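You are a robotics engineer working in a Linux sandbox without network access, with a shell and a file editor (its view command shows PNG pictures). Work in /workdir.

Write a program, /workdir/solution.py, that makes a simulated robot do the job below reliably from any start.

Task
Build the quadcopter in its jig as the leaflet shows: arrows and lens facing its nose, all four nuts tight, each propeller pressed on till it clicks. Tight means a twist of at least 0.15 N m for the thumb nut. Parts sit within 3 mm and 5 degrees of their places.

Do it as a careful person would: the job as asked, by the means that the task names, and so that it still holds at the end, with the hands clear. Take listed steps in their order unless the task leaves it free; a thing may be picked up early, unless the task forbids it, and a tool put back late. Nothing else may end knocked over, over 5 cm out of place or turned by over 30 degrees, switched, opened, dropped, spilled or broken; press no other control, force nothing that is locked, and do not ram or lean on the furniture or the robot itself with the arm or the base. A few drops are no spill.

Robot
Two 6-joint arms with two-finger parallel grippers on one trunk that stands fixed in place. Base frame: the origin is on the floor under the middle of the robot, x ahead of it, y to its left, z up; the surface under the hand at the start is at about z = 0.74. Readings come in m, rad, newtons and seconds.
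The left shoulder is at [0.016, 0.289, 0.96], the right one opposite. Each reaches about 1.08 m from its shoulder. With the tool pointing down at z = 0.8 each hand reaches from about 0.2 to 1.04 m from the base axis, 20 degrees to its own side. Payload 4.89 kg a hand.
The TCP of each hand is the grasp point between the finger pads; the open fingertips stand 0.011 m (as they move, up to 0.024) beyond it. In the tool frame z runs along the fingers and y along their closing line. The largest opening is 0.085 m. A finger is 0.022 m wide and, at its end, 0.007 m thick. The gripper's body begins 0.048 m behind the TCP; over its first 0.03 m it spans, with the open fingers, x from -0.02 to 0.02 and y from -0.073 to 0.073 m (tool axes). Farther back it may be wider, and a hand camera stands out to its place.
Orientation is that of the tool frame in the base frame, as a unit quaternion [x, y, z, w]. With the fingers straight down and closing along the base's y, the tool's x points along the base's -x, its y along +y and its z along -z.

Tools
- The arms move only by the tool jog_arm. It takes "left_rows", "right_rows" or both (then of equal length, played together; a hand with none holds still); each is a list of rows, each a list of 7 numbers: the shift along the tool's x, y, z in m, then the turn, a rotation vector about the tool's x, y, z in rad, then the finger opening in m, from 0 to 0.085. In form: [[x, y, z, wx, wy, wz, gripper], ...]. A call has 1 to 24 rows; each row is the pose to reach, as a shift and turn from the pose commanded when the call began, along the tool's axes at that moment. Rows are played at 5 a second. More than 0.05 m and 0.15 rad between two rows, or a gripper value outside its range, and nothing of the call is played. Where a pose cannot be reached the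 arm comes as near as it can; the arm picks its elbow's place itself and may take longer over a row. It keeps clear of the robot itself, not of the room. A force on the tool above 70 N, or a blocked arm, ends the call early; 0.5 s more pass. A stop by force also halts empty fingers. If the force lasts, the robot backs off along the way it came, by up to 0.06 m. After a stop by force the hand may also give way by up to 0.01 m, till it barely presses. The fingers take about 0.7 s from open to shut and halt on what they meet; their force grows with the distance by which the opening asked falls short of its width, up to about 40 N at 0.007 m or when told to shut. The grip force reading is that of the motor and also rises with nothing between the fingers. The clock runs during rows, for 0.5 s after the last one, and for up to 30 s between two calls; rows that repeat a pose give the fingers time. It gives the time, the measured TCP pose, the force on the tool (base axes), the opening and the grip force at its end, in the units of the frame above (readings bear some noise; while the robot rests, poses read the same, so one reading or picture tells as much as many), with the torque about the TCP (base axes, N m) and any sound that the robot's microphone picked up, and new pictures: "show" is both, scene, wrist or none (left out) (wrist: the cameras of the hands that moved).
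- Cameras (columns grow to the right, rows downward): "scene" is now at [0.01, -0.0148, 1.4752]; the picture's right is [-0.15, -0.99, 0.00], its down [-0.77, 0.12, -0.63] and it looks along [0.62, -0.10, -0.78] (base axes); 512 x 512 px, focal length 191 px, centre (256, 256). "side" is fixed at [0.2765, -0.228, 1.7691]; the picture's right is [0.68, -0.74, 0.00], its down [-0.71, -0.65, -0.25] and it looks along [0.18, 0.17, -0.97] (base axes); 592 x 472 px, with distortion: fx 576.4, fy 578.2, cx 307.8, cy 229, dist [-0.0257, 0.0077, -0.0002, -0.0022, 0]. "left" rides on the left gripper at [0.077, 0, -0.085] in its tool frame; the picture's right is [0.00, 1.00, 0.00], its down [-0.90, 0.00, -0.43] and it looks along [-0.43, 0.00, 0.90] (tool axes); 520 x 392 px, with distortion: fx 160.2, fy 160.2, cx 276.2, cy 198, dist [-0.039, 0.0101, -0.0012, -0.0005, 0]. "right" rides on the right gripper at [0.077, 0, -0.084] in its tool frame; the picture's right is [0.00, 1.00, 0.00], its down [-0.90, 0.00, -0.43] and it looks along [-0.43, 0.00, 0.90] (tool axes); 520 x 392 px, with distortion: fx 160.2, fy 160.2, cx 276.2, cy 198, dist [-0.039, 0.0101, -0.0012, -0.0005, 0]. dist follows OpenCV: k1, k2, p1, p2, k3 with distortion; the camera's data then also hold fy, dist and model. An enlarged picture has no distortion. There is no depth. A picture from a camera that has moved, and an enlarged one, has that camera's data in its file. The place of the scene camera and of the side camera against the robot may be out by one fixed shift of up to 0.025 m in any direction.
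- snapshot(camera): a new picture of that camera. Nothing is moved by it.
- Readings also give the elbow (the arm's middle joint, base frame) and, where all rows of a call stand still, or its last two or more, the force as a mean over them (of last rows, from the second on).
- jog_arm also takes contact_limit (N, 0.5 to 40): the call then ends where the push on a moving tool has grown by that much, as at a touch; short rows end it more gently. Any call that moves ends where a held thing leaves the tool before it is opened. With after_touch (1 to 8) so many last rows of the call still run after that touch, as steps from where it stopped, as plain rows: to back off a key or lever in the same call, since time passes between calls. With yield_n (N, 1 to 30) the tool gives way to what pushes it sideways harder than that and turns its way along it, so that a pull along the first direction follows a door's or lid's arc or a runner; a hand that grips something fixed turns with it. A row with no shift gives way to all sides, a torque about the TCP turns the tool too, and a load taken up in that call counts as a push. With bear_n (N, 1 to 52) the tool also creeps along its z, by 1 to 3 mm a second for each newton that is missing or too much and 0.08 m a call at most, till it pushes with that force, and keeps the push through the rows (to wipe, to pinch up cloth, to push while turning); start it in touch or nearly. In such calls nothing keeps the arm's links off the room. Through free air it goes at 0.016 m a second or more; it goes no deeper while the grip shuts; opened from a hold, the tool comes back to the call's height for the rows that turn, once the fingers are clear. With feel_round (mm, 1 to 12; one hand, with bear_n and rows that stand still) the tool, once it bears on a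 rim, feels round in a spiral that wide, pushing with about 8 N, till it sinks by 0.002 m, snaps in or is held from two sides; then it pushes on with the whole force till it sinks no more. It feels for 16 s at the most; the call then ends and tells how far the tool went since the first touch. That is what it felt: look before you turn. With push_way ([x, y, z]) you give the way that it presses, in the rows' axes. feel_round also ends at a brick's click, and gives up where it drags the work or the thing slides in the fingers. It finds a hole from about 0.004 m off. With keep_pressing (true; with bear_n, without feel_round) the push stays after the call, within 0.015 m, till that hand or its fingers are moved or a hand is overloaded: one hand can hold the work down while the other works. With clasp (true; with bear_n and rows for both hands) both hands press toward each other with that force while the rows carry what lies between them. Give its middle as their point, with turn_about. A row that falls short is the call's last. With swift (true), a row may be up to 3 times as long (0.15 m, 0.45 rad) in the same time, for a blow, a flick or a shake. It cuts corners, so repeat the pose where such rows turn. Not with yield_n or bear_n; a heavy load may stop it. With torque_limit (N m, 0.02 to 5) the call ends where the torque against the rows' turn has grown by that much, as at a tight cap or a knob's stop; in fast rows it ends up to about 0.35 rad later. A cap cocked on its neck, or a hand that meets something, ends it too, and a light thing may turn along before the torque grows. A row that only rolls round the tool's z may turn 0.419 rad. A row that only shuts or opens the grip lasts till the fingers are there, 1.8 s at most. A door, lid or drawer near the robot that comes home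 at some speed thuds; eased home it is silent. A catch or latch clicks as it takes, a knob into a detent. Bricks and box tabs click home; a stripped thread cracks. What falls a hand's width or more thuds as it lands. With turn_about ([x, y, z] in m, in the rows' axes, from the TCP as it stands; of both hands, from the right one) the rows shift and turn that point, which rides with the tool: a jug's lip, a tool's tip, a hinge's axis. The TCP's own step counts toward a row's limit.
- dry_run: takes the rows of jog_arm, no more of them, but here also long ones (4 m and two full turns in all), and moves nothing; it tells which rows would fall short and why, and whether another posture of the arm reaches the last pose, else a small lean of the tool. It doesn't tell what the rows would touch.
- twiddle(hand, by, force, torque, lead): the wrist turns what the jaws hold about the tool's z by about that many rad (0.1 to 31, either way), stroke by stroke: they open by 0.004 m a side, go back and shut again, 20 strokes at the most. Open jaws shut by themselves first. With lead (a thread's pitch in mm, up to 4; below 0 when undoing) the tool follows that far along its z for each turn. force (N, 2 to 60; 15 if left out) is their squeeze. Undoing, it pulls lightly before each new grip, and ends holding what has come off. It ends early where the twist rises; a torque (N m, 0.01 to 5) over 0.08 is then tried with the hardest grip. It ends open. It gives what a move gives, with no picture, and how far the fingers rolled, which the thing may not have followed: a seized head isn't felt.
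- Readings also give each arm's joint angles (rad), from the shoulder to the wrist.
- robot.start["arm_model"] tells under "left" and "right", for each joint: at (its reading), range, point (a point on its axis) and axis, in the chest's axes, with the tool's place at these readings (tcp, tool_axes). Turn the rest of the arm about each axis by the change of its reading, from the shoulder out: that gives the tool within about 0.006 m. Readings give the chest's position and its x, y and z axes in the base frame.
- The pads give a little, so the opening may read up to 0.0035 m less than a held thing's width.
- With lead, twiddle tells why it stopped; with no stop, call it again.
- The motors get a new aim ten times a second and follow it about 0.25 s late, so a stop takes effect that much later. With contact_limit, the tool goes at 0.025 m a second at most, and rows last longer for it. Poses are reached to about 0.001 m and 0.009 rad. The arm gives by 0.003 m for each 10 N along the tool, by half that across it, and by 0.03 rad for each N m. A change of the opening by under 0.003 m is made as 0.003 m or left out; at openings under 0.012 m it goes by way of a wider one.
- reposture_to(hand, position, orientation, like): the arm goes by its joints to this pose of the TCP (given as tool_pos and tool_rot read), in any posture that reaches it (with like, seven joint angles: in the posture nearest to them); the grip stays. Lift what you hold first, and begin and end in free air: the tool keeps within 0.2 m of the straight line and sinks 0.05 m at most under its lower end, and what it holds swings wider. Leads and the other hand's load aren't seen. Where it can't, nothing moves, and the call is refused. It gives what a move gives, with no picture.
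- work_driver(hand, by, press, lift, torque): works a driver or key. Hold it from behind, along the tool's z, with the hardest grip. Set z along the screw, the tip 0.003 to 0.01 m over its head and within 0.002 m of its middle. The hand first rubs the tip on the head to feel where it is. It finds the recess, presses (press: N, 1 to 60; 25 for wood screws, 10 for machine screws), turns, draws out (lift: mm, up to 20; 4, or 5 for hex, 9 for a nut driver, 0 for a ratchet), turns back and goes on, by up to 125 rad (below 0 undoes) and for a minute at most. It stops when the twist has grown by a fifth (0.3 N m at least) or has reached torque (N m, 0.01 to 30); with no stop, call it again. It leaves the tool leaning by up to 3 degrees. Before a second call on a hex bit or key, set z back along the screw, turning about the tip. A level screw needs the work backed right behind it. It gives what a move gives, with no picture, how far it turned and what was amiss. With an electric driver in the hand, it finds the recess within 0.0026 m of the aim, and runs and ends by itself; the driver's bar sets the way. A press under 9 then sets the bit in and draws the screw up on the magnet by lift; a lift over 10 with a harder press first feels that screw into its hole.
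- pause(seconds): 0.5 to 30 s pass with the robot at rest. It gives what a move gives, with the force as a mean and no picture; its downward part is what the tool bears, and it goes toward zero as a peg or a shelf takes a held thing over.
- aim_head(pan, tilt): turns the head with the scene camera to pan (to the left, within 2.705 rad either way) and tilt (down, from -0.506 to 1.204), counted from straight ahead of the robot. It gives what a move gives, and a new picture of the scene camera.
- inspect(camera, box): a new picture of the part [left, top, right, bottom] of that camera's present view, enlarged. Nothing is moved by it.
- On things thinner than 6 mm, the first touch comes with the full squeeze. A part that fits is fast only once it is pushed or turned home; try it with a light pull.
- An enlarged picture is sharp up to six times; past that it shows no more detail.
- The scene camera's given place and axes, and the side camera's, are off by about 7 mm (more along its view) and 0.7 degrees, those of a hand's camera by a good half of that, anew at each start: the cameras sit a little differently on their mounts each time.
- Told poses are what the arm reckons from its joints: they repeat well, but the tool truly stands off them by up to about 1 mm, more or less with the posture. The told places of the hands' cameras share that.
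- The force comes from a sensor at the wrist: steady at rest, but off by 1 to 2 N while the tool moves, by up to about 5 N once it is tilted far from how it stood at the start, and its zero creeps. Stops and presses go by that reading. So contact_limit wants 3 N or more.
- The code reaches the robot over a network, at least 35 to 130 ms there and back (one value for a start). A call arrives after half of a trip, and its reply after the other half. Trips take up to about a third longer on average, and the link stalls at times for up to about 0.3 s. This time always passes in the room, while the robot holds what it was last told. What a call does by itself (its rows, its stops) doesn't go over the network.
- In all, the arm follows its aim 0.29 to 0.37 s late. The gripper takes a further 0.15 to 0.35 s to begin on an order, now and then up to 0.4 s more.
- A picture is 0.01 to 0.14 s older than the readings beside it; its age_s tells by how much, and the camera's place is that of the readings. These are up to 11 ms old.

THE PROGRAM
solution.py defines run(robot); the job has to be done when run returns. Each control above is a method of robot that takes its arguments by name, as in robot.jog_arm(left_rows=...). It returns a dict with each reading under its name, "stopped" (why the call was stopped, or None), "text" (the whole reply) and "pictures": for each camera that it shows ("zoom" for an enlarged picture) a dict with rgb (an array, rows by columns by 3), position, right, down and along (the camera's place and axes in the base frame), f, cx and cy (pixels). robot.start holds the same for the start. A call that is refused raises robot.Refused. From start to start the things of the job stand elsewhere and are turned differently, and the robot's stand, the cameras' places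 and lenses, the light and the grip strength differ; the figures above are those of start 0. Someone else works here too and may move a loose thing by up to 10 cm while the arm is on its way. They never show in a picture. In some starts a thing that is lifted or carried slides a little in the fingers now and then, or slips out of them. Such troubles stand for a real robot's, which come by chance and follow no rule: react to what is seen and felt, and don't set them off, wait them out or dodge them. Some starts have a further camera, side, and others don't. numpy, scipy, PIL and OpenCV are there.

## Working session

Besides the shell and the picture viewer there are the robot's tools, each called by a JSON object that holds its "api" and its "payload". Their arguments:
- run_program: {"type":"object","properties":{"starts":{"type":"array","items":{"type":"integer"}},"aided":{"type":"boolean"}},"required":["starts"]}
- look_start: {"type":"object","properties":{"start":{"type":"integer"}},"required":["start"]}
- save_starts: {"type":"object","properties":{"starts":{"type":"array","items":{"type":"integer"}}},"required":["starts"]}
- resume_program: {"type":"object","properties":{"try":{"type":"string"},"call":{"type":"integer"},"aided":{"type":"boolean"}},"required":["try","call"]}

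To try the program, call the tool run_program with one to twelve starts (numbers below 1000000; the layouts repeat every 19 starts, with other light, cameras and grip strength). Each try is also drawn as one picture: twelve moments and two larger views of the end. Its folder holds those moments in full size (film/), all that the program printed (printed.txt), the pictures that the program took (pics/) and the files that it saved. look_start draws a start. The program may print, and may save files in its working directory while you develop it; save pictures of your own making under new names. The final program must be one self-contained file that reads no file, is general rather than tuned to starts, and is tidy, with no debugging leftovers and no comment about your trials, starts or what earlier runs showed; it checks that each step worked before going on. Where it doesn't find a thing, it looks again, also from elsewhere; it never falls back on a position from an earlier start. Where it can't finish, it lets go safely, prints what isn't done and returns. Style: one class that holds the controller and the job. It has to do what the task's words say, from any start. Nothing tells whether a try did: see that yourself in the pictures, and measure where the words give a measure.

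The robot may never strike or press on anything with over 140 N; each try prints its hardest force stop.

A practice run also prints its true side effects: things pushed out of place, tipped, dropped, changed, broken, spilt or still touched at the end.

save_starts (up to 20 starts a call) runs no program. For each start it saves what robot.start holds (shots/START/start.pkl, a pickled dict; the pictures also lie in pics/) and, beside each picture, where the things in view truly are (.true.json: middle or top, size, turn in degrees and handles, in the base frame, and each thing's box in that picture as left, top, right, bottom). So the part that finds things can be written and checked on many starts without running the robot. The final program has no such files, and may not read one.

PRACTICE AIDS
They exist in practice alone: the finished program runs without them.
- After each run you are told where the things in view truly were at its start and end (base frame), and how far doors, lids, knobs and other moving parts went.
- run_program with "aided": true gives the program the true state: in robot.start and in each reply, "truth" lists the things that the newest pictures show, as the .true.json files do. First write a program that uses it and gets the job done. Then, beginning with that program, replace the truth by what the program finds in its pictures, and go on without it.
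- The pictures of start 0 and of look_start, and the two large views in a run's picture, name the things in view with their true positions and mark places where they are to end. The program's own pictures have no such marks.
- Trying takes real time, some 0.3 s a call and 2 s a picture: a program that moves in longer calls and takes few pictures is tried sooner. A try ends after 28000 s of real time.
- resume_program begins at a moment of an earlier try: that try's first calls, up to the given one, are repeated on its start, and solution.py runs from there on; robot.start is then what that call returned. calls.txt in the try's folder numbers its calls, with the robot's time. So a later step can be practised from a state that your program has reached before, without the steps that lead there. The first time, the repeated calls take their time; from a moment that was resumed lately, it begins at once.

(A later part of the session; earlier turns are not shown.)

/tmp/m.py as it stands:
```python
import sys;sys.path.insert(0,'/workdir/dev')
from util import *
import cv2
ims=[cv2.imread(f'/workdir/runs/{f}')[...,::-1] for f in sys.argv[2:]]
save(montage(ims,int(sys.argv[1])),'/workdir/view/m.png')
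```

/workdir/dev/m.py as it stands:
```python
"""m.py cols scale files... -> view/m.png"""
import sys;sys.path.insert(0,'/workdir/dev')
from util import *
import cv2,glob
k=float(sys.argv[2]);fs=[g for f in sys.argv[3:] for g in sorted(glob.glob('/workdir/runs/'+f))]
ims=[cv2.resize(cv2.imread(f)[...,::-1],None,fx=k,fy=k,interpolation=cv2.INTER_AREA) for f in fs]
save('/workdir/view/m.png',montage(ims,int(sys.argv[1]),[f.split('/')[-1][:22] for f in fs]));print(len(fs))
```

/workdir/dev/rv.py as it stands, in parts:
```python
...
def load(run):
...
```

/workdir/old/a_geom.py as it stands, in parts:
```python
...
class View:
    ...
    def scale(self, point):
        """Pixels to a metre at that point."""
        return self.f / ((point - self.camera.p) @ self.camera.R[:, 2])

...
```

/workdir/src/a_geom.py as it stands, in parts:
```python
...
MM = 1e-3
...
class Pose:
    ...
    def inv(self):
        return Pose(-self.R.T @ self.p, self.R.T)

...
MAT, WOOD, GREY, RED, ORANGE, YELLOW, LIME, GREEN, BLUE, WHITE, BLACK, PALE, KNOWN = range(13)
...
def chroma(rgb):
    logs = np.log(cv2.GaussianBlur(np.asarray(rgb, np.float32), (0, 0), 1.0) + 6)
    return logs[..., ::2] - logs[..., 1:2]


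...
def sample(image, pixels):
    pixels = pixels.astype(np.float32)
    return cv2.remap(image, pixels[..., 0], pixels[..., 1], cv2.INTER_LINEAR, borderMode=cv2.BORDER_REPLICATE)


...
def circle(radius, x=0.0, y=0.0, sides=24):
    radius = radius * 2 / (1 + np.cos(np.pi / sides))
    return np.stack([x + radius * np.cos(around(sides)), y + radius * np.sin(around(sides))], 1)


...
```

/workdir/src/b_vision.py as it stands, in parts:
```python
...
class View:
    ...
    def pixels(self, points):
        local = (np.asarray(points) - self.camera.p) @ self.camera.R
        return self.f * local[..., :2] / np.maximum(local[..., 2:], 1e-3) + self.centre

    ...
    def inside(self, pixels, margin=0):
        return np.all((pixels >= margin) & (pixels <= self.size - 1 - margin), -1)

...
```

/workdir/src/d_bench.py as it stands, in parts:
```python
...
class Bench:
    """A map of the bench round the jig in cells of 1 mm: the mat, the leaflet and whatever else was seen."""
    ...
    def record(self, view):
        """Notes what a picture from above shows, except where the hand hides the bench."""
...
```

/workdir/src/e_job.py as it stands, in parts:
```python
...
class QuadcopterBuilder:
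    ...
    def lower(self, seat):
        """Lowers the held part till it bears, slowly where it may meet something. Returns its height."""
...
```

View /workdir/view/m.png

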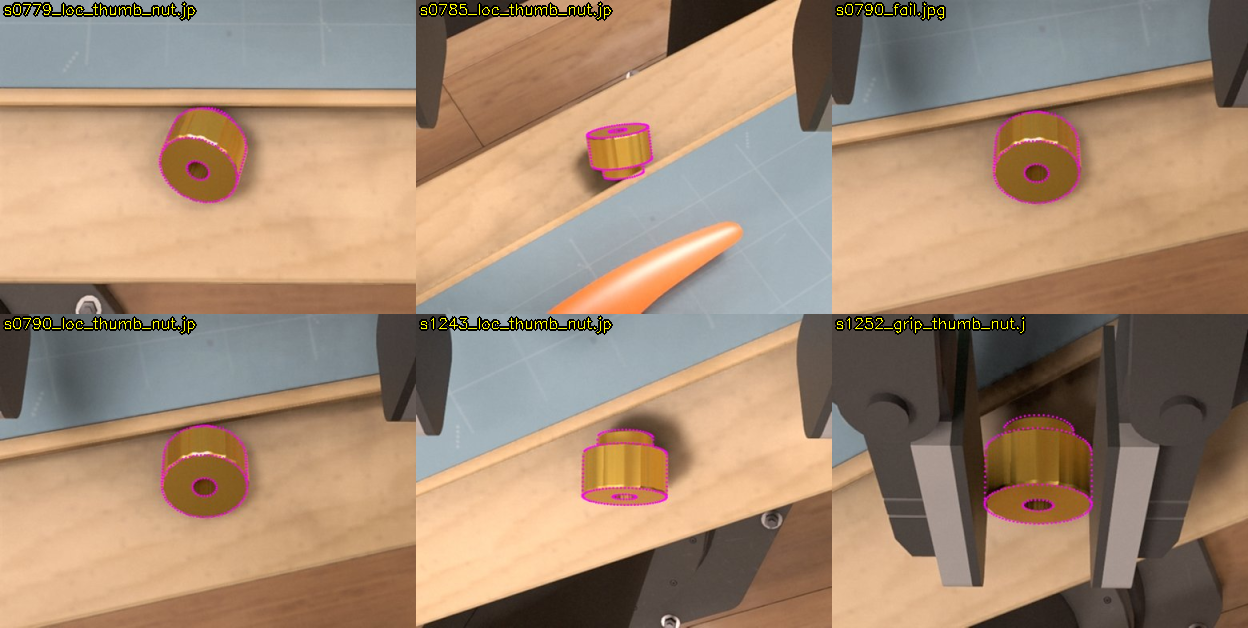

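```bash
cd /workdir && grep -n 'MAT_' src/*.py | head -20 | cut -c1-200; ls shots | head -30 | tr '\n' ' '; f=$(ls shots/12/pics/*scene*.true.json 2>/dev/null | head -1); echo $f; python - <<'E'
import json,glob
fs=sorted(glob.glob('/workdir/shots/12/**/*.true.json',recursive=True))
names=set()
for f in fs:
    d=json.load(open(f))
    things=d if isinstance(d,list) else d.get('things',d)
    for t in things:
        s=json.dumps(t)
        if 'mat' in s.lower() or 'tray' in s.lower() or 'jig' in s.lower(): print(f[-30:], s[:300])
E
cat dev/rv.py
```

```text
src/a_geom.py:106:MAT_CHROMA = np.array([-0.16, 0.08])
src/c_kit.py:5:MAT_SIZE, MAT_THICKNESS, MAT_BELOW_FRAME = np.array([0.306, 0.696]), 14 * MM, 13.5 * MM
src/d_bench.py:44:        self.mat_level = frame.p[2] - MAT_BELOW_FRAME
src/d_bench.py:45:        self.table_level = self.mat_level - MAT_THICKNESS
src/d_bench.py:48:        outline = self.cells(frame(np.c_[oblong(*MAT_SIZE), np.zeros(4)]))[:, ::-1].copy()
src/e_job.py:19:    ground = np.dstack([x, y, np.full(x.shape, TABLE_LEVEL + MAT_THICKNESS)])
src/e_job.py:22:    inner, outer = (cv2.blur(blue, tuple(round(side / cell) for side in MAT_SIZE[::-1] + rim)) for rim in (0, 0.08))
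src/e_job.py:123:        return (self.bench.mat_level if self.bench else TABLE_LEVEL + MAT_THICKNESS) + CRUISE
src/e_job.py:229:            view.cast = self.hand.cast = np.median(chroma(view.rgb).reshape(-1, 2), 0) - MAT_CHROMA
src/e_job.py:230:            level = TABLE_LEVEL + MAT_THICKNESS
src/e_job.py:231:            blobs = view.blobs(FRAME.colours, level + MAT_BELOW_FRAME)
src/e_job.py:332:            near_mat = np.all(np.abs(place - self.hand.frame.p)[:2] < MAT_SIZE / 2 + 0.18)
0 1 10 11 12 13 14 15 16 17 18 2 3 4 5 6 7 8 9 shots/12/pics/000_scene.true.json
"""views of a run: V=load('011_start0'); V[n] -> View, with .tool .frame"""
from lib import *
from util import load_pic
def load(run):
    d=f'/workdir/runs/{run}';meta=pickle.load(open(d+'/views.pkl','rb'));pics=sorted(glob.glob(d+'/pics/*_zoom.json'),key=lambda f:int(f.split('/')[-1].split('_')[0]))
    assert len(meta)==len(pics),(len(meta),len(pics))
    class V(dict):
        def __missing__(s,n):
            m,f=[(m,f) for m,f in zip(meta,pics) if m['n']==n][0]
            v=View(load_pic(f[:-5]),Pose(*m['mount']),m['cast']);v.tool=Pose(*m['tool']);v.frame=m['frame'] and Pose(*m['frame']);v.width=m['width'];v.hand=m['hand']
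            fingers=hand_model(round(v.width/MM));v.blockers=[(fingers,v.tool)];v.behind_hand=v.silhouette(fingers.solids,v.tool,MM)
            return v
    return V()
def pt(p,f):
    q=f.inv()@p.pose
    return '%s %s tilt %.1f yaw %.1f c%.2f s%.2f l%.2f'%(p.kind.name,q.p*1e3,np.degrees(angle_between(q.R[:,2],Z)),np.degrees(q.yaw),p.colour,p.support,p.lead)
```

```bash
cd /workdir/dev && cat > t_rim.py <<'E'
from rv import *
V=load('018_start164')
np.set_printoptions(precision=1,suppress=True)
ims=[]
for n in (779,785,1232,1238,1243):
    v=V[n]; f=v.frame
    im=np.ascontiguousarray(v.rgb[...,::-1]).copy()
    if im.dtype!=np.uint8: im=np.clip(im,0,255).astype(np.uint8)
    im=cv2.resize(im,None,fx=2,fy=2,interpolation=cv2.INTER_CUBIC)
    for x,z,col in ((-153,-13.5,(0,0,255)),(-153,-27.5,(255,0,0)),(-150,-13.5,(0,255,0))):
        P=f(np.array([[x,y,z] for y in np.arange(-240,-140,4)])*MM)
        for u,w in v.pixels(P)*2+0.5: cv2.circle(im,(int(u),int(w)),1,col,-1)
    print(n,(f.inv()@v.camera).p*1e3, v.size)
    ims.append(im)
cv2.imwrite('../view/m.png',np.vstack([np.hstack(ims[:2]),np.hstack(ims[3:5])])[::1,::1])
E
python t_rim.py; python -c "
import cv2;im=cv2.imread('/workdir/view/m.png');print(im.shape)"
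```

```text
779 [-167.3 -191.3  184.6] [520 392]
785 [ -58.6 -257.3  189.1] [520 392]
1232 [-165.9 -190.7  185.8] [520 392]
1238 [ -60.6 -253.2  190.4] [520 392]
1243 [-118.5 -248.2  141.2] [520 392]
(1568, 2080, 3)
```

View /workdir/view/m.png

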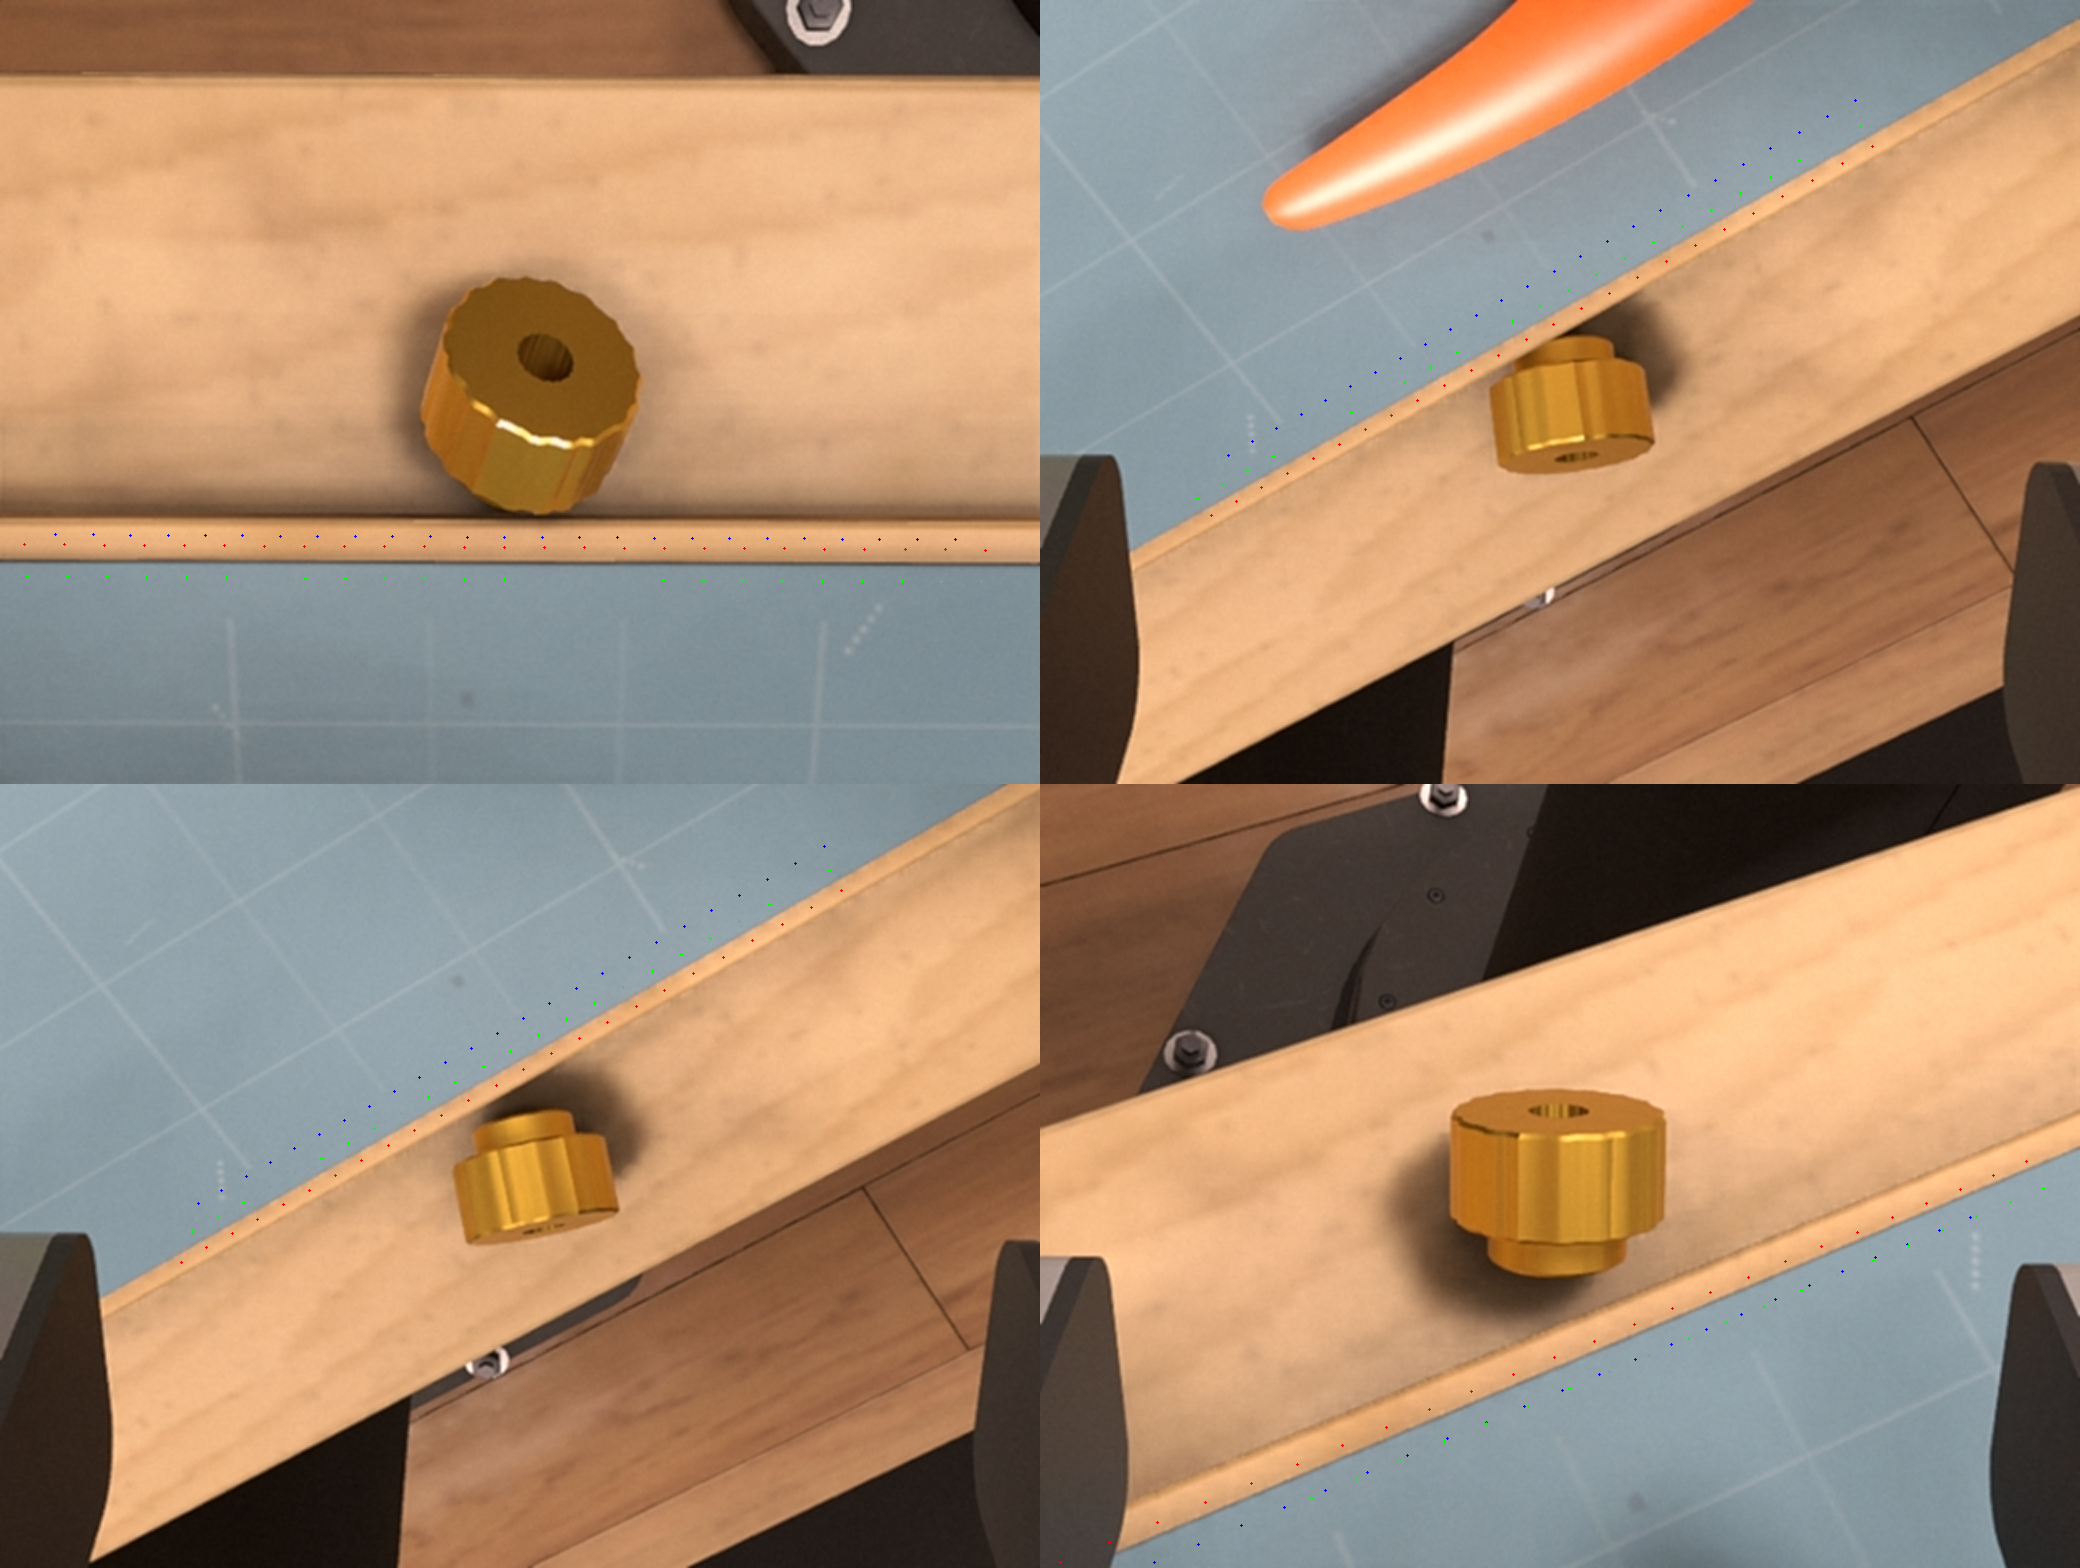

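```bash
cd /workdir/dev && cat > t_rim2.py <<'E'
from rv import *
import sys
np.set_printoptions(precision=1,suppress=True,linewidth=200)
for run in sys.argv[1:]:
    meta=pickle.load(open(f'/workdir/runs/{run}/views.pkl','rb'))
    V=load(run)
    out={}
    for m in meta:
        if m['n']>82 or not m['frame']: continue
        v=V[m['n']]; f=v.frame
        if v.camera.p[2]-f.p[2]<0.26: continue
        ch=chroma(v.rgb); blue=(ch[...,1]-ch[...,0]).astype(np.float32)
        for name,axis,sign,half,other in (('near',0,-1,150,345),('far',0,1,150,345),('right',1,-1,345,150),('left',1,1,345,150)):
            t=np.arange(-other+10,other-10,3.0); s=np.arange(-12,12,0.25)
            P=np.zeros((len(t),len(s),3)); P[...,axis]=sign*(half+s)[None]; P[...,1-axis]=t[:,None]; P[...,2]=-13.5
            px=v.pixels(f(P*MM))
            ok=v.inside(px).all(1)
            val=sample(np.dstack([blue,v.behind_hand.astype(np.float32)]),px)
            ok&=val[...,1].max(1)<0.01
            b=val[...,0]
            inn,outv=np.median(b[:,:20],1),np.median(b[:,-20:],1)
            ok&=(inn-outv>0.4)&(b[:,:20].std(1)<0.05)
            for i in np.flatnonzero(ok):
                mid=(inn[i]+outv[i])/2; k=np.argmax(b[i]<mid)
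                out.setdefault((m['hand'],name),[]).append((t[i],half+s[k]))
    line=run+' '
    for key in sorted(out):
        a=np.array(out[key])
        if len(a)<15: continue
        c=np.polyfit(a[:,0],a[:,1],1); r=np.abs(np.polyval(c,a[:,0])-a[:,1])<1; c=np.polyfit(a[r,0],a[r,1],1)
        line+=' %s/%s %.1f (%.2f°)'%(key[0][0],key[1],np.median(a[:,1]),np.degrees(c[0]))
    print(line)
E
python t_rim2.py 018_start164 018_start153 018_start155 018_start156 018_start158 018_start159 018_start163 018_start166 018_start169 018_start170 018_start183 018_start188 017_start145
```

```text
018_start164  l/far 151.0 (0.01°) l/left 346.0 (0.00°) l/near 150.8 (0.07°) r/far 150.8 (0.04°) r/near 151.0 (-0.05°) r/right 345.5 (-0.08°)
018_start153  l/far 150.8 (0.00°) l/left 346.2 (0.01°) l/near 151.0 (0.06°) r/far 151.0 (-0.05°) r/near 150.8 (-0.01°) r/right 346.0 (-0.08°)
018_start155  l/far 151.0 (0.03°) l/left 345.8 (-0.02°) l/near 151.0 (0.07°) r/far 151.2 (-0.08°) r/near 150.8 (0.04°) r/right 346.0 (-0.15°)
018_start156  l/far 150.2 (-0.11°) l/left 345.0 (0.24°) l/near 151.8 (0.19°) r/far 150.5 (0.00°) r/near 151.5 (-0.03°) r/right 345.5 (-0.03°)
018_start158  l/far 150.8 (-0.04°) l/left 346.0 (0.13°) l/near 151.5 (0.07°) r/far 151.0 (-0.08°) r/near 150.8 (0.03°) r/right 346.0 (-0.14°)
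018_start159  l/far 151.2 (0.05°) l/left 345.5 (-0.02°) l/near 150.8 (-0.01°) r/far 151.0 (0.02°) r/near 151.0 (-0.02°) r/right 346.8 (0.03°)
018_start163  l/far 151.5 (0.10°) l/left 346.8 (-0.23°) l/near 150.2 (-0.17°) r/far 151.8 (-0.11°) r/near 150.2 (0.08°) r/right 347.0 (0.07°)
018_start166  l/far 150.8 (-0.02°) l/left 346.5 (0.03°) l/near 151.2 (0.03°) r/far 150.5 (0.01°) r/near 151.8 (-0.04°) r/right 344.8 (-0.11°)
018_start169  l/far 150.8 (-0.11°) l/left 345.2 (0.01°) l/near 151.5 (0.07°) r/far 151.2 (-0.05°) r/near 150.8 (0.00°) r/right 346.2 (-0.05°)
018_start170  l/far 150.8 (-0.09°) l/left 345.2 (0.14°) l/near 151.2 (0.15°) r/far 150.8 (0.08°) r/near 151.2 (-0.09°) r/right 345.0 (0.09°)
018_start183  l/far 150.2 (-0.04°) l/left 345.5 (0.08°) l/near 151.5 (0.10°) r/far 151.0 (-0.02°) r/near 151.0 (0.02°) r/right 345.8 (-0.08°)
018_start188  l/far 150.8 (-0.09°) l/left 345.8 (0.07°) l/near 151.2 (0.08°) r/far 150.8 (0.04°) r/near 151.2 (-0.06°) r/right 346.0 (-0.08°)
017_start145  l/far 151.8 (0.04°) l/left 346.8 (-0.08°) l/near 150.2 (0.01°) r/far 150.0 (0.08°) r/near 152.0 (-0.12°) r/right 345.5 (0.00°)
```

```bash
cd /workdir && sed -n '207,232p;240,243p;253,256p;266,271p;281,288p' runs/018_start164/log.txt | cut -c1-200; ls runs/018_start164 | grep -E 's0(4[2-9]|5[0-6])' | tr '\n' ' '; grep -n 'SLEEVE = \|NUT = ' -A7 src/c_kit.py | cut -c1-160; cat dev/t_mc.py | cut -c1-260
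```

```text
 578.9 c398    chose left sleeve [155.5 302.4 -20.5] tilt 90.0 yaw 90.4 c0.86 s0.34 l0.16
 589.8 c402    reloc 1 sleeve [181.0 302.2 -21.3] tilt 90.0 yaw 86.8 c0.97 s0.71 l1.83
 589.8 c404    plan cost 28.4 MAT w13 open 22 tilt 55 head -0.02 tip [ 3.5 -0.1 18. ] -> [68.3 150.0 11.8] tilt 180.0 yaw 157.5 tilt 35 head -0.37
 594.2 c407    reloc 2 sleeve [156.0 302.7 -22.0] tilt 90.0 yaw 90.2 c0.93 s0.61 l1.69
 594.2 c408    plan cost 39.1 MAT w13 open 22 tilt 0 head -0.02 tip [ 3.  -0.1 12.5] -> [100.1 297.5 -7.3] tilt 90.0 yaw -179.9 tilt 0 head 1.55
 599.1 c410    reloc 3 sleeve [155.9 302.7 -22.2] tilt 90.0 yaw 90.4 c0.88 s0.57 l1.59
 599.1 c411    plan cost 39.1 MAT w13 open 22 tilt 0 head -0.02 tip [ 3.  -0.1 12.5] -> [100.0 297.5 -7.3] tilt 90.0 yaw -180.0 tilt 0 head 1.55
 607.4 c415    settle miss [-0.   0.   0.1]
 610.7 c418    gripped d [-0.7 -0.5 -0. ] [-0.   0.1  1.1] own c0.71 s0.54 F[-1.  -0.5  1.3] w11.9 g39
 620.3 c422     # jog_arm {'contact_limit': 4} stopped in row 8 (left hand): touch tip z -5.3 F[-0.4 -0.6  2.3] w11.9 g38
 623.5 c424    set down sleeve [100.2 297.6 -2.0] tilt 89.8 yaw 166.5 c0.88 s0.57 l1.59
 623.5 c424  == rear left sleeve
 627.5 c426    WORK l [-0.1 -0. ] [-0.1 -0.2  0.4  0.4]
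 627.5 c426    chose left sleeve [100.2 297.6 -2.0] tilt 89.8 yaw 166.5 c0.88 s0.57 l1.59
 635.9 c429    reloc 1 sleeve [102.3 297.3 -2.8] tilt 90.0 yaw -0.0 c0.93 s0.55 l0.56
 635.9 c431    plan cost 19.4 MAT w13 open 22 tilt 55 head -1.57 tip [-0.  -3.5 18. ] -> [104.3 278.0 11.7] tilt 180.0 yaw 45.0 tilt 35 head -0.78
 640.7 c434    reloc 2 sleeve [102.2 297.3 -7.8] tilt 90.0 yaw 0.0 c0.97 s0.55 l1.67
 640.7 c435    plan cost 19.4 MAT w13 open 22 tilt 55 head -1.57 tip [-0.  -3.5 18. ] -> [104.3 278.0 11.7] tilt 180.0 yaw 45.0 tilt 35 head -0.79
 650.7 c438    reloc 3 sleeve [102.1 322.3 -8.0] tilt 90.0 yaw -0.0 c0.96 s0.54 l1.65
 650.7 c439    plan cost 19.7 MAT w13 open 22 tilt 55 head 1.57 tip [ 0.   3.5 18. ] -> [104.3 278.0 11.7] tilt 180.0 yaw -67.5 tilt 35 head 0.39
 668.2 c444    settle miss [-0.2 -0.3 -0.2]
 669.7 c445     # jog_arm {'contact_limit': 5} stopped in row 3 (left hand): touch tip z -13.2 F[ 1.8 -1.4  3.6] w22.3 g1
 678.9 c448  !! SETBACK in grip : the sleeve was not gripped squarely
 678.9 c448  RECOVER; last located sleeve [102.1 322.3 -8.0] tilt 90.0 yaw -0.0 c0.96 s0.54 l1.65
 687.6 c453    identify [259.6 176.9  -5.6] no: thumb nut [280.9 165.9 -11.1] tilt 132.0 yaw 20.1 c0.72 s0.29 l0.09
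 687.6 c453  == rear left sleeve
 715.1 c468    plan cost 23.6 MAT w13 open 22 tilt 55 head 1.57 tip [-0.   3.5 18. ] -> [68.3 150.0 11.8] tilt 180.0 yaw -90.0 tilt 35 head -0.00
 731.9 c472    settle miss [ 0.1  0.1 -0.6]
 742.5 c476  !! SETBACK in grip : the sleeve was not gripped squarely
 742.5 c476  RECOVER; last located sleeve [102.5 322.3 -7.4] tilt 89.9 yaw 0.2 c0.96 s0.52 l1.63
 778.2 c496    plan cost 26.6 MAT w13 open 22 tilt 55 head 1.58 tip [-0.   3.5 18. ] -> [68.3 150.0 11.8] tilt 180.0 yaw -90.0 tilt 35 head -0.01
 794.9 c500    settle miss [ 0.3 -0.3 -0.4]
 805.6 c504  !! SETBACK in grip : the sleeve was not gripped squarely
 805.6 c504  RECOVER; last located sleeve [102.1 322.5 -7.7] tilt 90.0 yaw 0.5 c0.95 s0.50 l1.60
 837.5 c523    plan cost 19.4 MAT w13 open 22 tilt 55 head -1.55 tip [ 0.1 -3.5 18. ] -> [104.3 278.0 11.7] tilt 180.0 yaw 45.0 tilt 35 head -0.80
 854.5 c527    settle miss [ 0.1  0.1 -0.2]
 858.0 c530    gripped d [ 0.1 -0.1  0.1] [ 0.4 -0.  -0.3] own c0.98 s0.50 F[-2.  -6.8  2.9] w11.9 g33
 860.9 c532     # jog_arm {} stopped in row 3 (left hand): the held thing left the tool; the commanded pose is now the measured one tip z 88.9 F[-1.6 -0.5 -0.6] w2.9 g0
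 860.9 c532  !! SETBACK in play : the sleeve slipped out of the fingers
 860.9 c532  RECOVER; last located sleeve [102.3 297.4 -7.6] tilt 90.0 yaw 0.9 c0.93 s0.47 l1.56
 892.4 c551    plan cost 29.6 MAT w13 open 22 tilt 55 head 1.65 tip [-0.3  3.5 18. ] -> [56.3 146.0 11.8] tilt 180.0 yaw -90.0 tilt 35 head -0.08
 909.4 c555    settle miss [-0.1 -0.2 -0.3]
 912.1 c558    gripped d [-0.6 -0.8  0.6] [ 0.5  3.7 -0.3] own c0.98 s0.52 F[ 0.5 -3.2  6.8] w11.9 g27
 925.0 c563     # jog_arm {'contact_limit': 4} stopped in row 10 (left hand): touch tip z -11.5 F[ 1.2 -1.5  2.1] w11.9 g27
 928.1 c565    set down sleeve [56.8 146.1 11.4] tilt 179.7 yaw -90.2 c0.97 s0.49 l1.61
 928.1 c565  == rear left sleeve
 930.8 c567    WORK l [-0.7  0.3] [ 0.8 -0.2  0.2  0.5]
 930.8 c567    chose left sleeve [56.8 146.1 11.4] tilt 179.7 yaw -90.2 c0.97 s0.49 l1.61
s0429_loc_sleeve.jpg s0434_loc_sleeve.jpg s0438_fail.jpg s0438_loc_sleeve.jpg s0453_idno.jpg s0458_loc_sleeve.jpg s0463_loc_sleeve.jpg s0467_fail.jpg s0467_loc_sleeve.jpg s0481_idno.jpg s0486_loc_sleeve.jpg s0491_loc_sleeve.jpg s0495_fail.jpg s0495_loc_sleeve.jpg s0509_idno.jpg s0514_loc_sleeve.jpg s0519_loc_sleeve.jpg s0522_loc_sleeve.jpg s0530_fail.jpg s0530_grip_sleeve.jpg s0536_id.jpg s0541_loc_sleeve.jpg s0546_loc_sleeve.jpg s0550_loc_sleeve.jpg s0558_grip_sleeve.jpg 178:SLEEVE = Kind("sleeve", sleeve_model(), (RED,),
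179-              [Grip(Y, 13, (0, 0, 1), (0, 0, 24), 2.5), Grip(Z, 25, (-4, -4, 12.5), (4, 4, 12.5))],
180-              [(0, 0, 14), (0, 0, 17)], 24, 0, [(Z, 0), (-Z, 0), (X, 1), (-X, 1)])
181-PLATE = Kind("top plate", plate_model(), NEUTRAL, square_grips(18, 3.5, 11) + square_grips(72, 1.5, 1.5),
182-             [(0, 0, 3.9), (0, 0, 5.5)], 4, 4, FLAT, slack=1.36)
183:NUT = Kind("thumb nut", nut_model(), (YELLOW, WHITE),
184-           [Grip(Y, 19.4, (0, 0, 4.5), (0, 0, 13.5), 2), Grip(Z, 14, (-4, -4, 7), (4, 4, 7))],
185-           [(0, 0, 4)], 24, 0, FLAT + [(X, 1), (-X, 1)], turns_about(9, X * np.pi))
186-GREEN_PROPELLER = propeller("green propeller", "lime", LIME, -1)
187-ORANGE_PROPELLER = propeller("orange propeller", "orange", ORANGE, 1)
188-PROPELLERS = (GREEN_PROPELLER, ORANGE_PROPELLER)
189-RACKED, RACK_HEIGHT = (ARM, PLATE, *PROPELLERS), 8.5 * MM
190-
from t_plan import *
import t_plan
def reachable(h,tool):
    W=tool.backed(.243).p
    return np.linalg.norm(W[:2]-h.shoulder[:2])>np.interp(W[2],[1.01,1.12],[.272,.215]) and tool.p[0]>.2 and W[0]>.13
def trial(kind,up,rng,jx,where):
    frame=upright([jx,rng.uniform(-.12,.08),.7675]);bench=Bench(frame);bench.seen[:]=True
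    t_plan.frame=frame
    yaw=rng.uniform(0,2*np.pi);gap=rng.uniform(.3,12) if where=='edge' else rng.uniform(12,30)
    y=rng.uniform(-330,330);sx=rng.choice([-1,1]) if where=='edge' else -1
    pose=rest(kind,up,[0,y],yaw,bench.table_level)
    c=pose(kind.model.points);c=c[c[:,2]<bench.mat_level+.0005]
    pose=pose.shifted(X*(sx*(153+gap)*MM-(sx*np.min(sx*(c[:,0]-frame.p[0])))))
    part=Part(kind,pose);h=mkhand(*(('left',1) if part.middle[1]>0 else ('right',-1)));h.frame=frame
    O=Obstacles(bench,[(FRAME.model,frame)]);P=Planner(O,h)
    seat=[s for s in leaflet_steps() if s.kind is kind][0]
    t=time.time()
    pl=P.to_seat(part,frame@seat.pose_at(seat.height))
    ok=lambda p:reachable(h,p.pick) and reachable(h,p.target@p.grasp) and O.cost([e.backed(d) for e in(p.pick,p.target@p.grasp) for d in(.022,.045)],hull(p.opening)).max()<100
    good=[p for p in pl if ok(p)]
    if not good: good=[p for p in P.to_bench(part,O.free_sites(kind.model.radius,part.middle,[])) if ok(p)]
    return part,gap,(min(good,key=lambda p:p.cost) if good else None),time.time()-t,h,(0 if good else len([1 for tl,o in P.pinches(part) if reachable(h,tl)]))
if __name__=='__main__':
  N=int(sys.argv[1]);t48=np.array([np.sin(.846),0,np.cos(.846)])
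  cases=[(NUT,Z),(NUT,-Z),(NUT,X),(NUT,t48),(SLEEVE,Z),(SLEEVE,X),(CAMERA,Z),(CAMERA,-Z),(CAMERA,X),(CAMERA,Y),(CAMERA,turn(-Y*.85)@Z),(ESC,Z)]
  for kind,up in [cases[int(a)] for a in sys.argv[2:]] or cases:
    for where,jx in(('edge',.52),):
        rng=np.random.default_rng(1);R=[trial(kind,up,rng,jx,where) for _ in range(N)]
        print(kind.name,up,where,'ok %d/%d'%(sum(r[2] is not None for r in R),N),'direct',sum(bool(r[2] and r[2].fits) for r in R),'t %.1f'%np.max([r[3] for r in R]),
              'fails(gap,x,pinches)',[(round(r[1]),round(float(r[0].middle[0]),2),r[5]) for r in R if not r[2]][:12],flush=True)
```

```bash
cd /workdir/dev && python m.py 3 0.8 '018_start164/s0438_loc*' '018_start164/s0467_loc*' '018_start164/s0495_loc*' '018_start164/s0522*' '018_start164/s0530_grip*' '018_start164/s0558*'; cd ..; sed -n 440,448p runs/018_start164/calls.txt; grep -n "def grip\|'grip'\|\"grip\"\|measure_load" dev/trace.py | cut -c1-260; ls runs/018_start164/pics | sed -n '1,400p' | grep -E '^(4[3-5][0-9])_' | tr '\n' ' '
```

```text
6
440 658.8 s jog_arm
441 663.9 s jog_arm
442 666.4 s jog_arm
443 667.4 s jog_arm
444 668.2 s jog_arm
445 669.7 s jog_arm
446 675.6 s jog_arm
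447 677.2 s jog_arm
448 678.9 s jog_arm
84:_wrap('measure_load', _load, lambda s, **k: setattr(_T, 'held', s.hand.load.held))
97:for _n in ('play', 'approach', 'carry', 'grip', 'fasten', 'insert', 'make_room', 'stand_to_see', 'put_aside', 'rise'): _wrap(_n)
```

View /workdir/view/m.png

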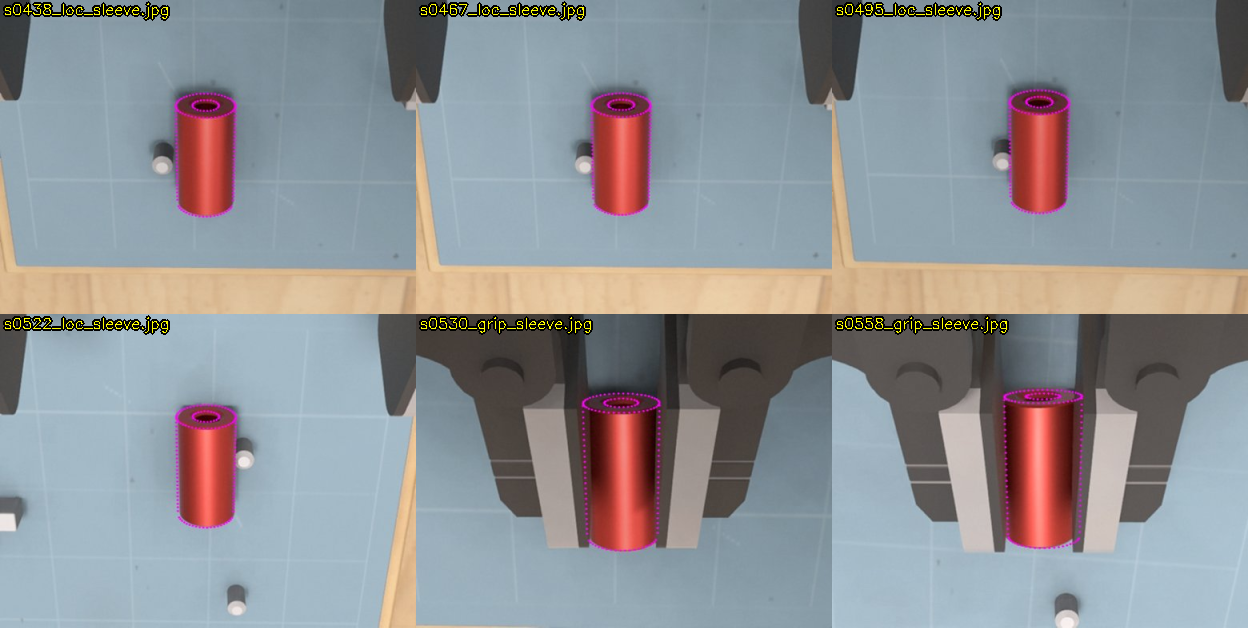

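```bash
cd /workdir/dev && cat > t_peg.py <<'E'
from rv import *
import sys
def bench_of(run):
    meta=pickle.load(open(f'/workdir/runs/{run}/views.pkl','rb')); V=load(run); bench=None; views=[]
    for m in meta:
        if m['n']>84 or not m['frame']: continue
        v=V[m['n']]; f=v.frame
        if v.camera.p[2]-f.p[2]<0.26 or v.scale(f.p)>1600: continue
        bench=bench or Bench(f); bench.frame=getattr(bench,'frame',f)
        bench.record(v); views.append(v)
    return bench,views
if __name__=='__main__':
    ims=[]
    for run in sys.argv[1:]:
        bench,views=bench_of(run)
        odd=(~np.isin(bench.colours,(MAT,WOOD,KNOWN))).astype(np.uint8)
        o4=cv2.morphologyEx(odd,cv2.MORPH_OPEN,np.ones((4,4),np.uint8));o3=cv2.morphologyEx(odd,cv2.MORPH_OPEN,np.ones((3,3),np.uint8))
        im=np.full(odd.shape+(3,),255,np.uint8); im[bench.mat]=(235,220,200); im[odd>0]=(0,200,0); im[o3>0]=(0,0,255); im[o4>0]=(0,0,0)
        ims.append(im[230:570,280:1020][::-1,::-1])
    cv2.imwrite('../view/m.png',cv2.resize(np.vstack([np.hstack(ims[i:i+2]) for i in range(0,len(ims),2)]),None,fx=1.2,fy=1.2,interpolation=cv2.INTER_NEAREST))
E
python t_peg.py 018_start164 018_start153 018_start155 018_start156 018_start158 018_start159; sed -n 96,150p ../src/a_geom.py
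```

```text
def pointing_down(p, yaw=0.0):
    return Pose(p, turn(Z * yaw) @ DOWN)


# ---------------------------------------------------------------- colours

MAT, WOOD, GREY, RED, ORANGE, YELLOW, LIME, GREEN, BLUE, WHITE, BLACK, PALE, KNOWN = range(13)
NEUTRAL = (GREY, PALE, WHITE, BLACK)
MAT_CHROMA = np.array([-0.16, 0.08])

# From glare to shade each colour follows a trail in the plane (log R/G, log B/G).
TRAILS = [(MAT, 0.05, [(-0.15, 0.08), (-0.24, 0.11)]),
          (WOOD, 0.06, [(0.17, -0.23), (0.31, -0.40)]),
          (GREY, 0.05, [(0.02, 0.0), (0.08, -0.05)]),
          (RED, 0.07, [(0.35, 0.05), (0.8, 0.0), (1.3, -0.2), (1.7, -0.3), (1.1, -0.5), (0.85, -0.38)]),
          (ORANGE, 0.06, [(0.48, -0.35), (0.68, -0.7), (0.8, -1.1), (0.9, -1.7)]),
          (YELLOW, 0.06, [(0.0, -0.25), (0.04, -0.55), (0.26, -1.0), (0.25, -1.7), (0.5, -1.3), (0.43, -0.85)]),
          (LIME, 0.07, [(-0.18, -0.45), (-0.45, -1.0), (-0.6, -1.7)]),
          (GREEN, 0.06, [(-0.13, -0.17), (-0.4, -0.29), (-1.2, -0.6)]),
          (BLUE, 0.06, [(-0.03, 0.27), (-0.3, 0.55), (-0.9, 0.9)])]

# How much a pixel's colour speaks for a paint. Unless named, pale grey counts as grey and any other colour as -1.
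PAINTS = {"red": {RED: 1, ORANGE: 0.3, BLACK: 0},
          "brass": {YELLOW: 1, WHITE: 0.8, ORANGE: 0, LIME: 0, GREEN: 0, BLACK: 0, GREY: -0.5},
          "yellow": {YELLOW: 1, WHITE: 0.3, GREY: -0.5},
          "green": {GREEN: 1, LIME: 0.7, YELLOW: 0.3, BLACK: 0.3, WHITE: -0.5},
          "blue": {BLUE: 1, YELLOW: 0.3, BLACK: 0.3, WHITE: -0.5},
          "lime": {LIME: 1, GREEN: 0.3, WHITE: 0},
          "orange": {ORANGE: 1, RED: 0.5, WHITE: 0, YELLOW: 0, WOOD: -0.2},
          "amber": {YELLOW: 3, ORANGE: 3, WOOD: 2},
          "cream": {WHITE: 3, WOOD: 2, ORANGE: 1, GREY: 0.5},
          "white": {WHITE: 2, GREY: 1.5},
          "grey": {GREY: 1, BLACK: 1, WHITE: 0.3},
          "steel": {GREY: 1, WHITE: 1, BLACK: 1, ORANGE: 1, WOOD: 0, RED: 0.5, MAT: -0.2},
          "lens": {GREY: 4, BLACK: 4, PALE: -0.5, MAT: -2, WOOD: -2, YELLOW: -3},
          "hole": {BLACK: 1.5, GREY: 0.5, MAT: 0.5, WOOD: 0.5, RED: 0.5, ORANGE: 0, YELLOW: 0, GREEN: 0, BLUE: 0},
          "leg": {BLUE: 0.5, BLACK: 0.3, GREY: 0, MAT: -0.2}}
EVIDENCE = {paint: np.float32([{PALE: votes.get(GREY, -1), KNOWN: 0, **votes}.get(colour, -1)
                               for colour in range(KNOWN + 1)]) for paint, votes in PAINTS.items()}
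EVIDENCE_TABLE = np.array(list(EVIDENCE.values()))


def colour_table():
    grid = np.stack(np.meshgrid(*[np.arange(-200, 200) / 100] * 2, indexing="ij"), -1)
    distances = []
    for _, width, trail in TRAILS:
        gaps = []
        for a, b in itertools.pairwise(np.array(trail)):
            along = np.clip((grid - a) @ (b - a) / ((b - a) @ (b - a)), 0, 1)
            gaps.append(np.linalg.norm(grid - a - along[..., None] * (b - a), axis=-1))
        distances.append(np.min(gaps, 0) / width)
    return np.array([colour for colour, _, _ in TRAILS], np.uint8)[np.argmin(distances, 0)]
```

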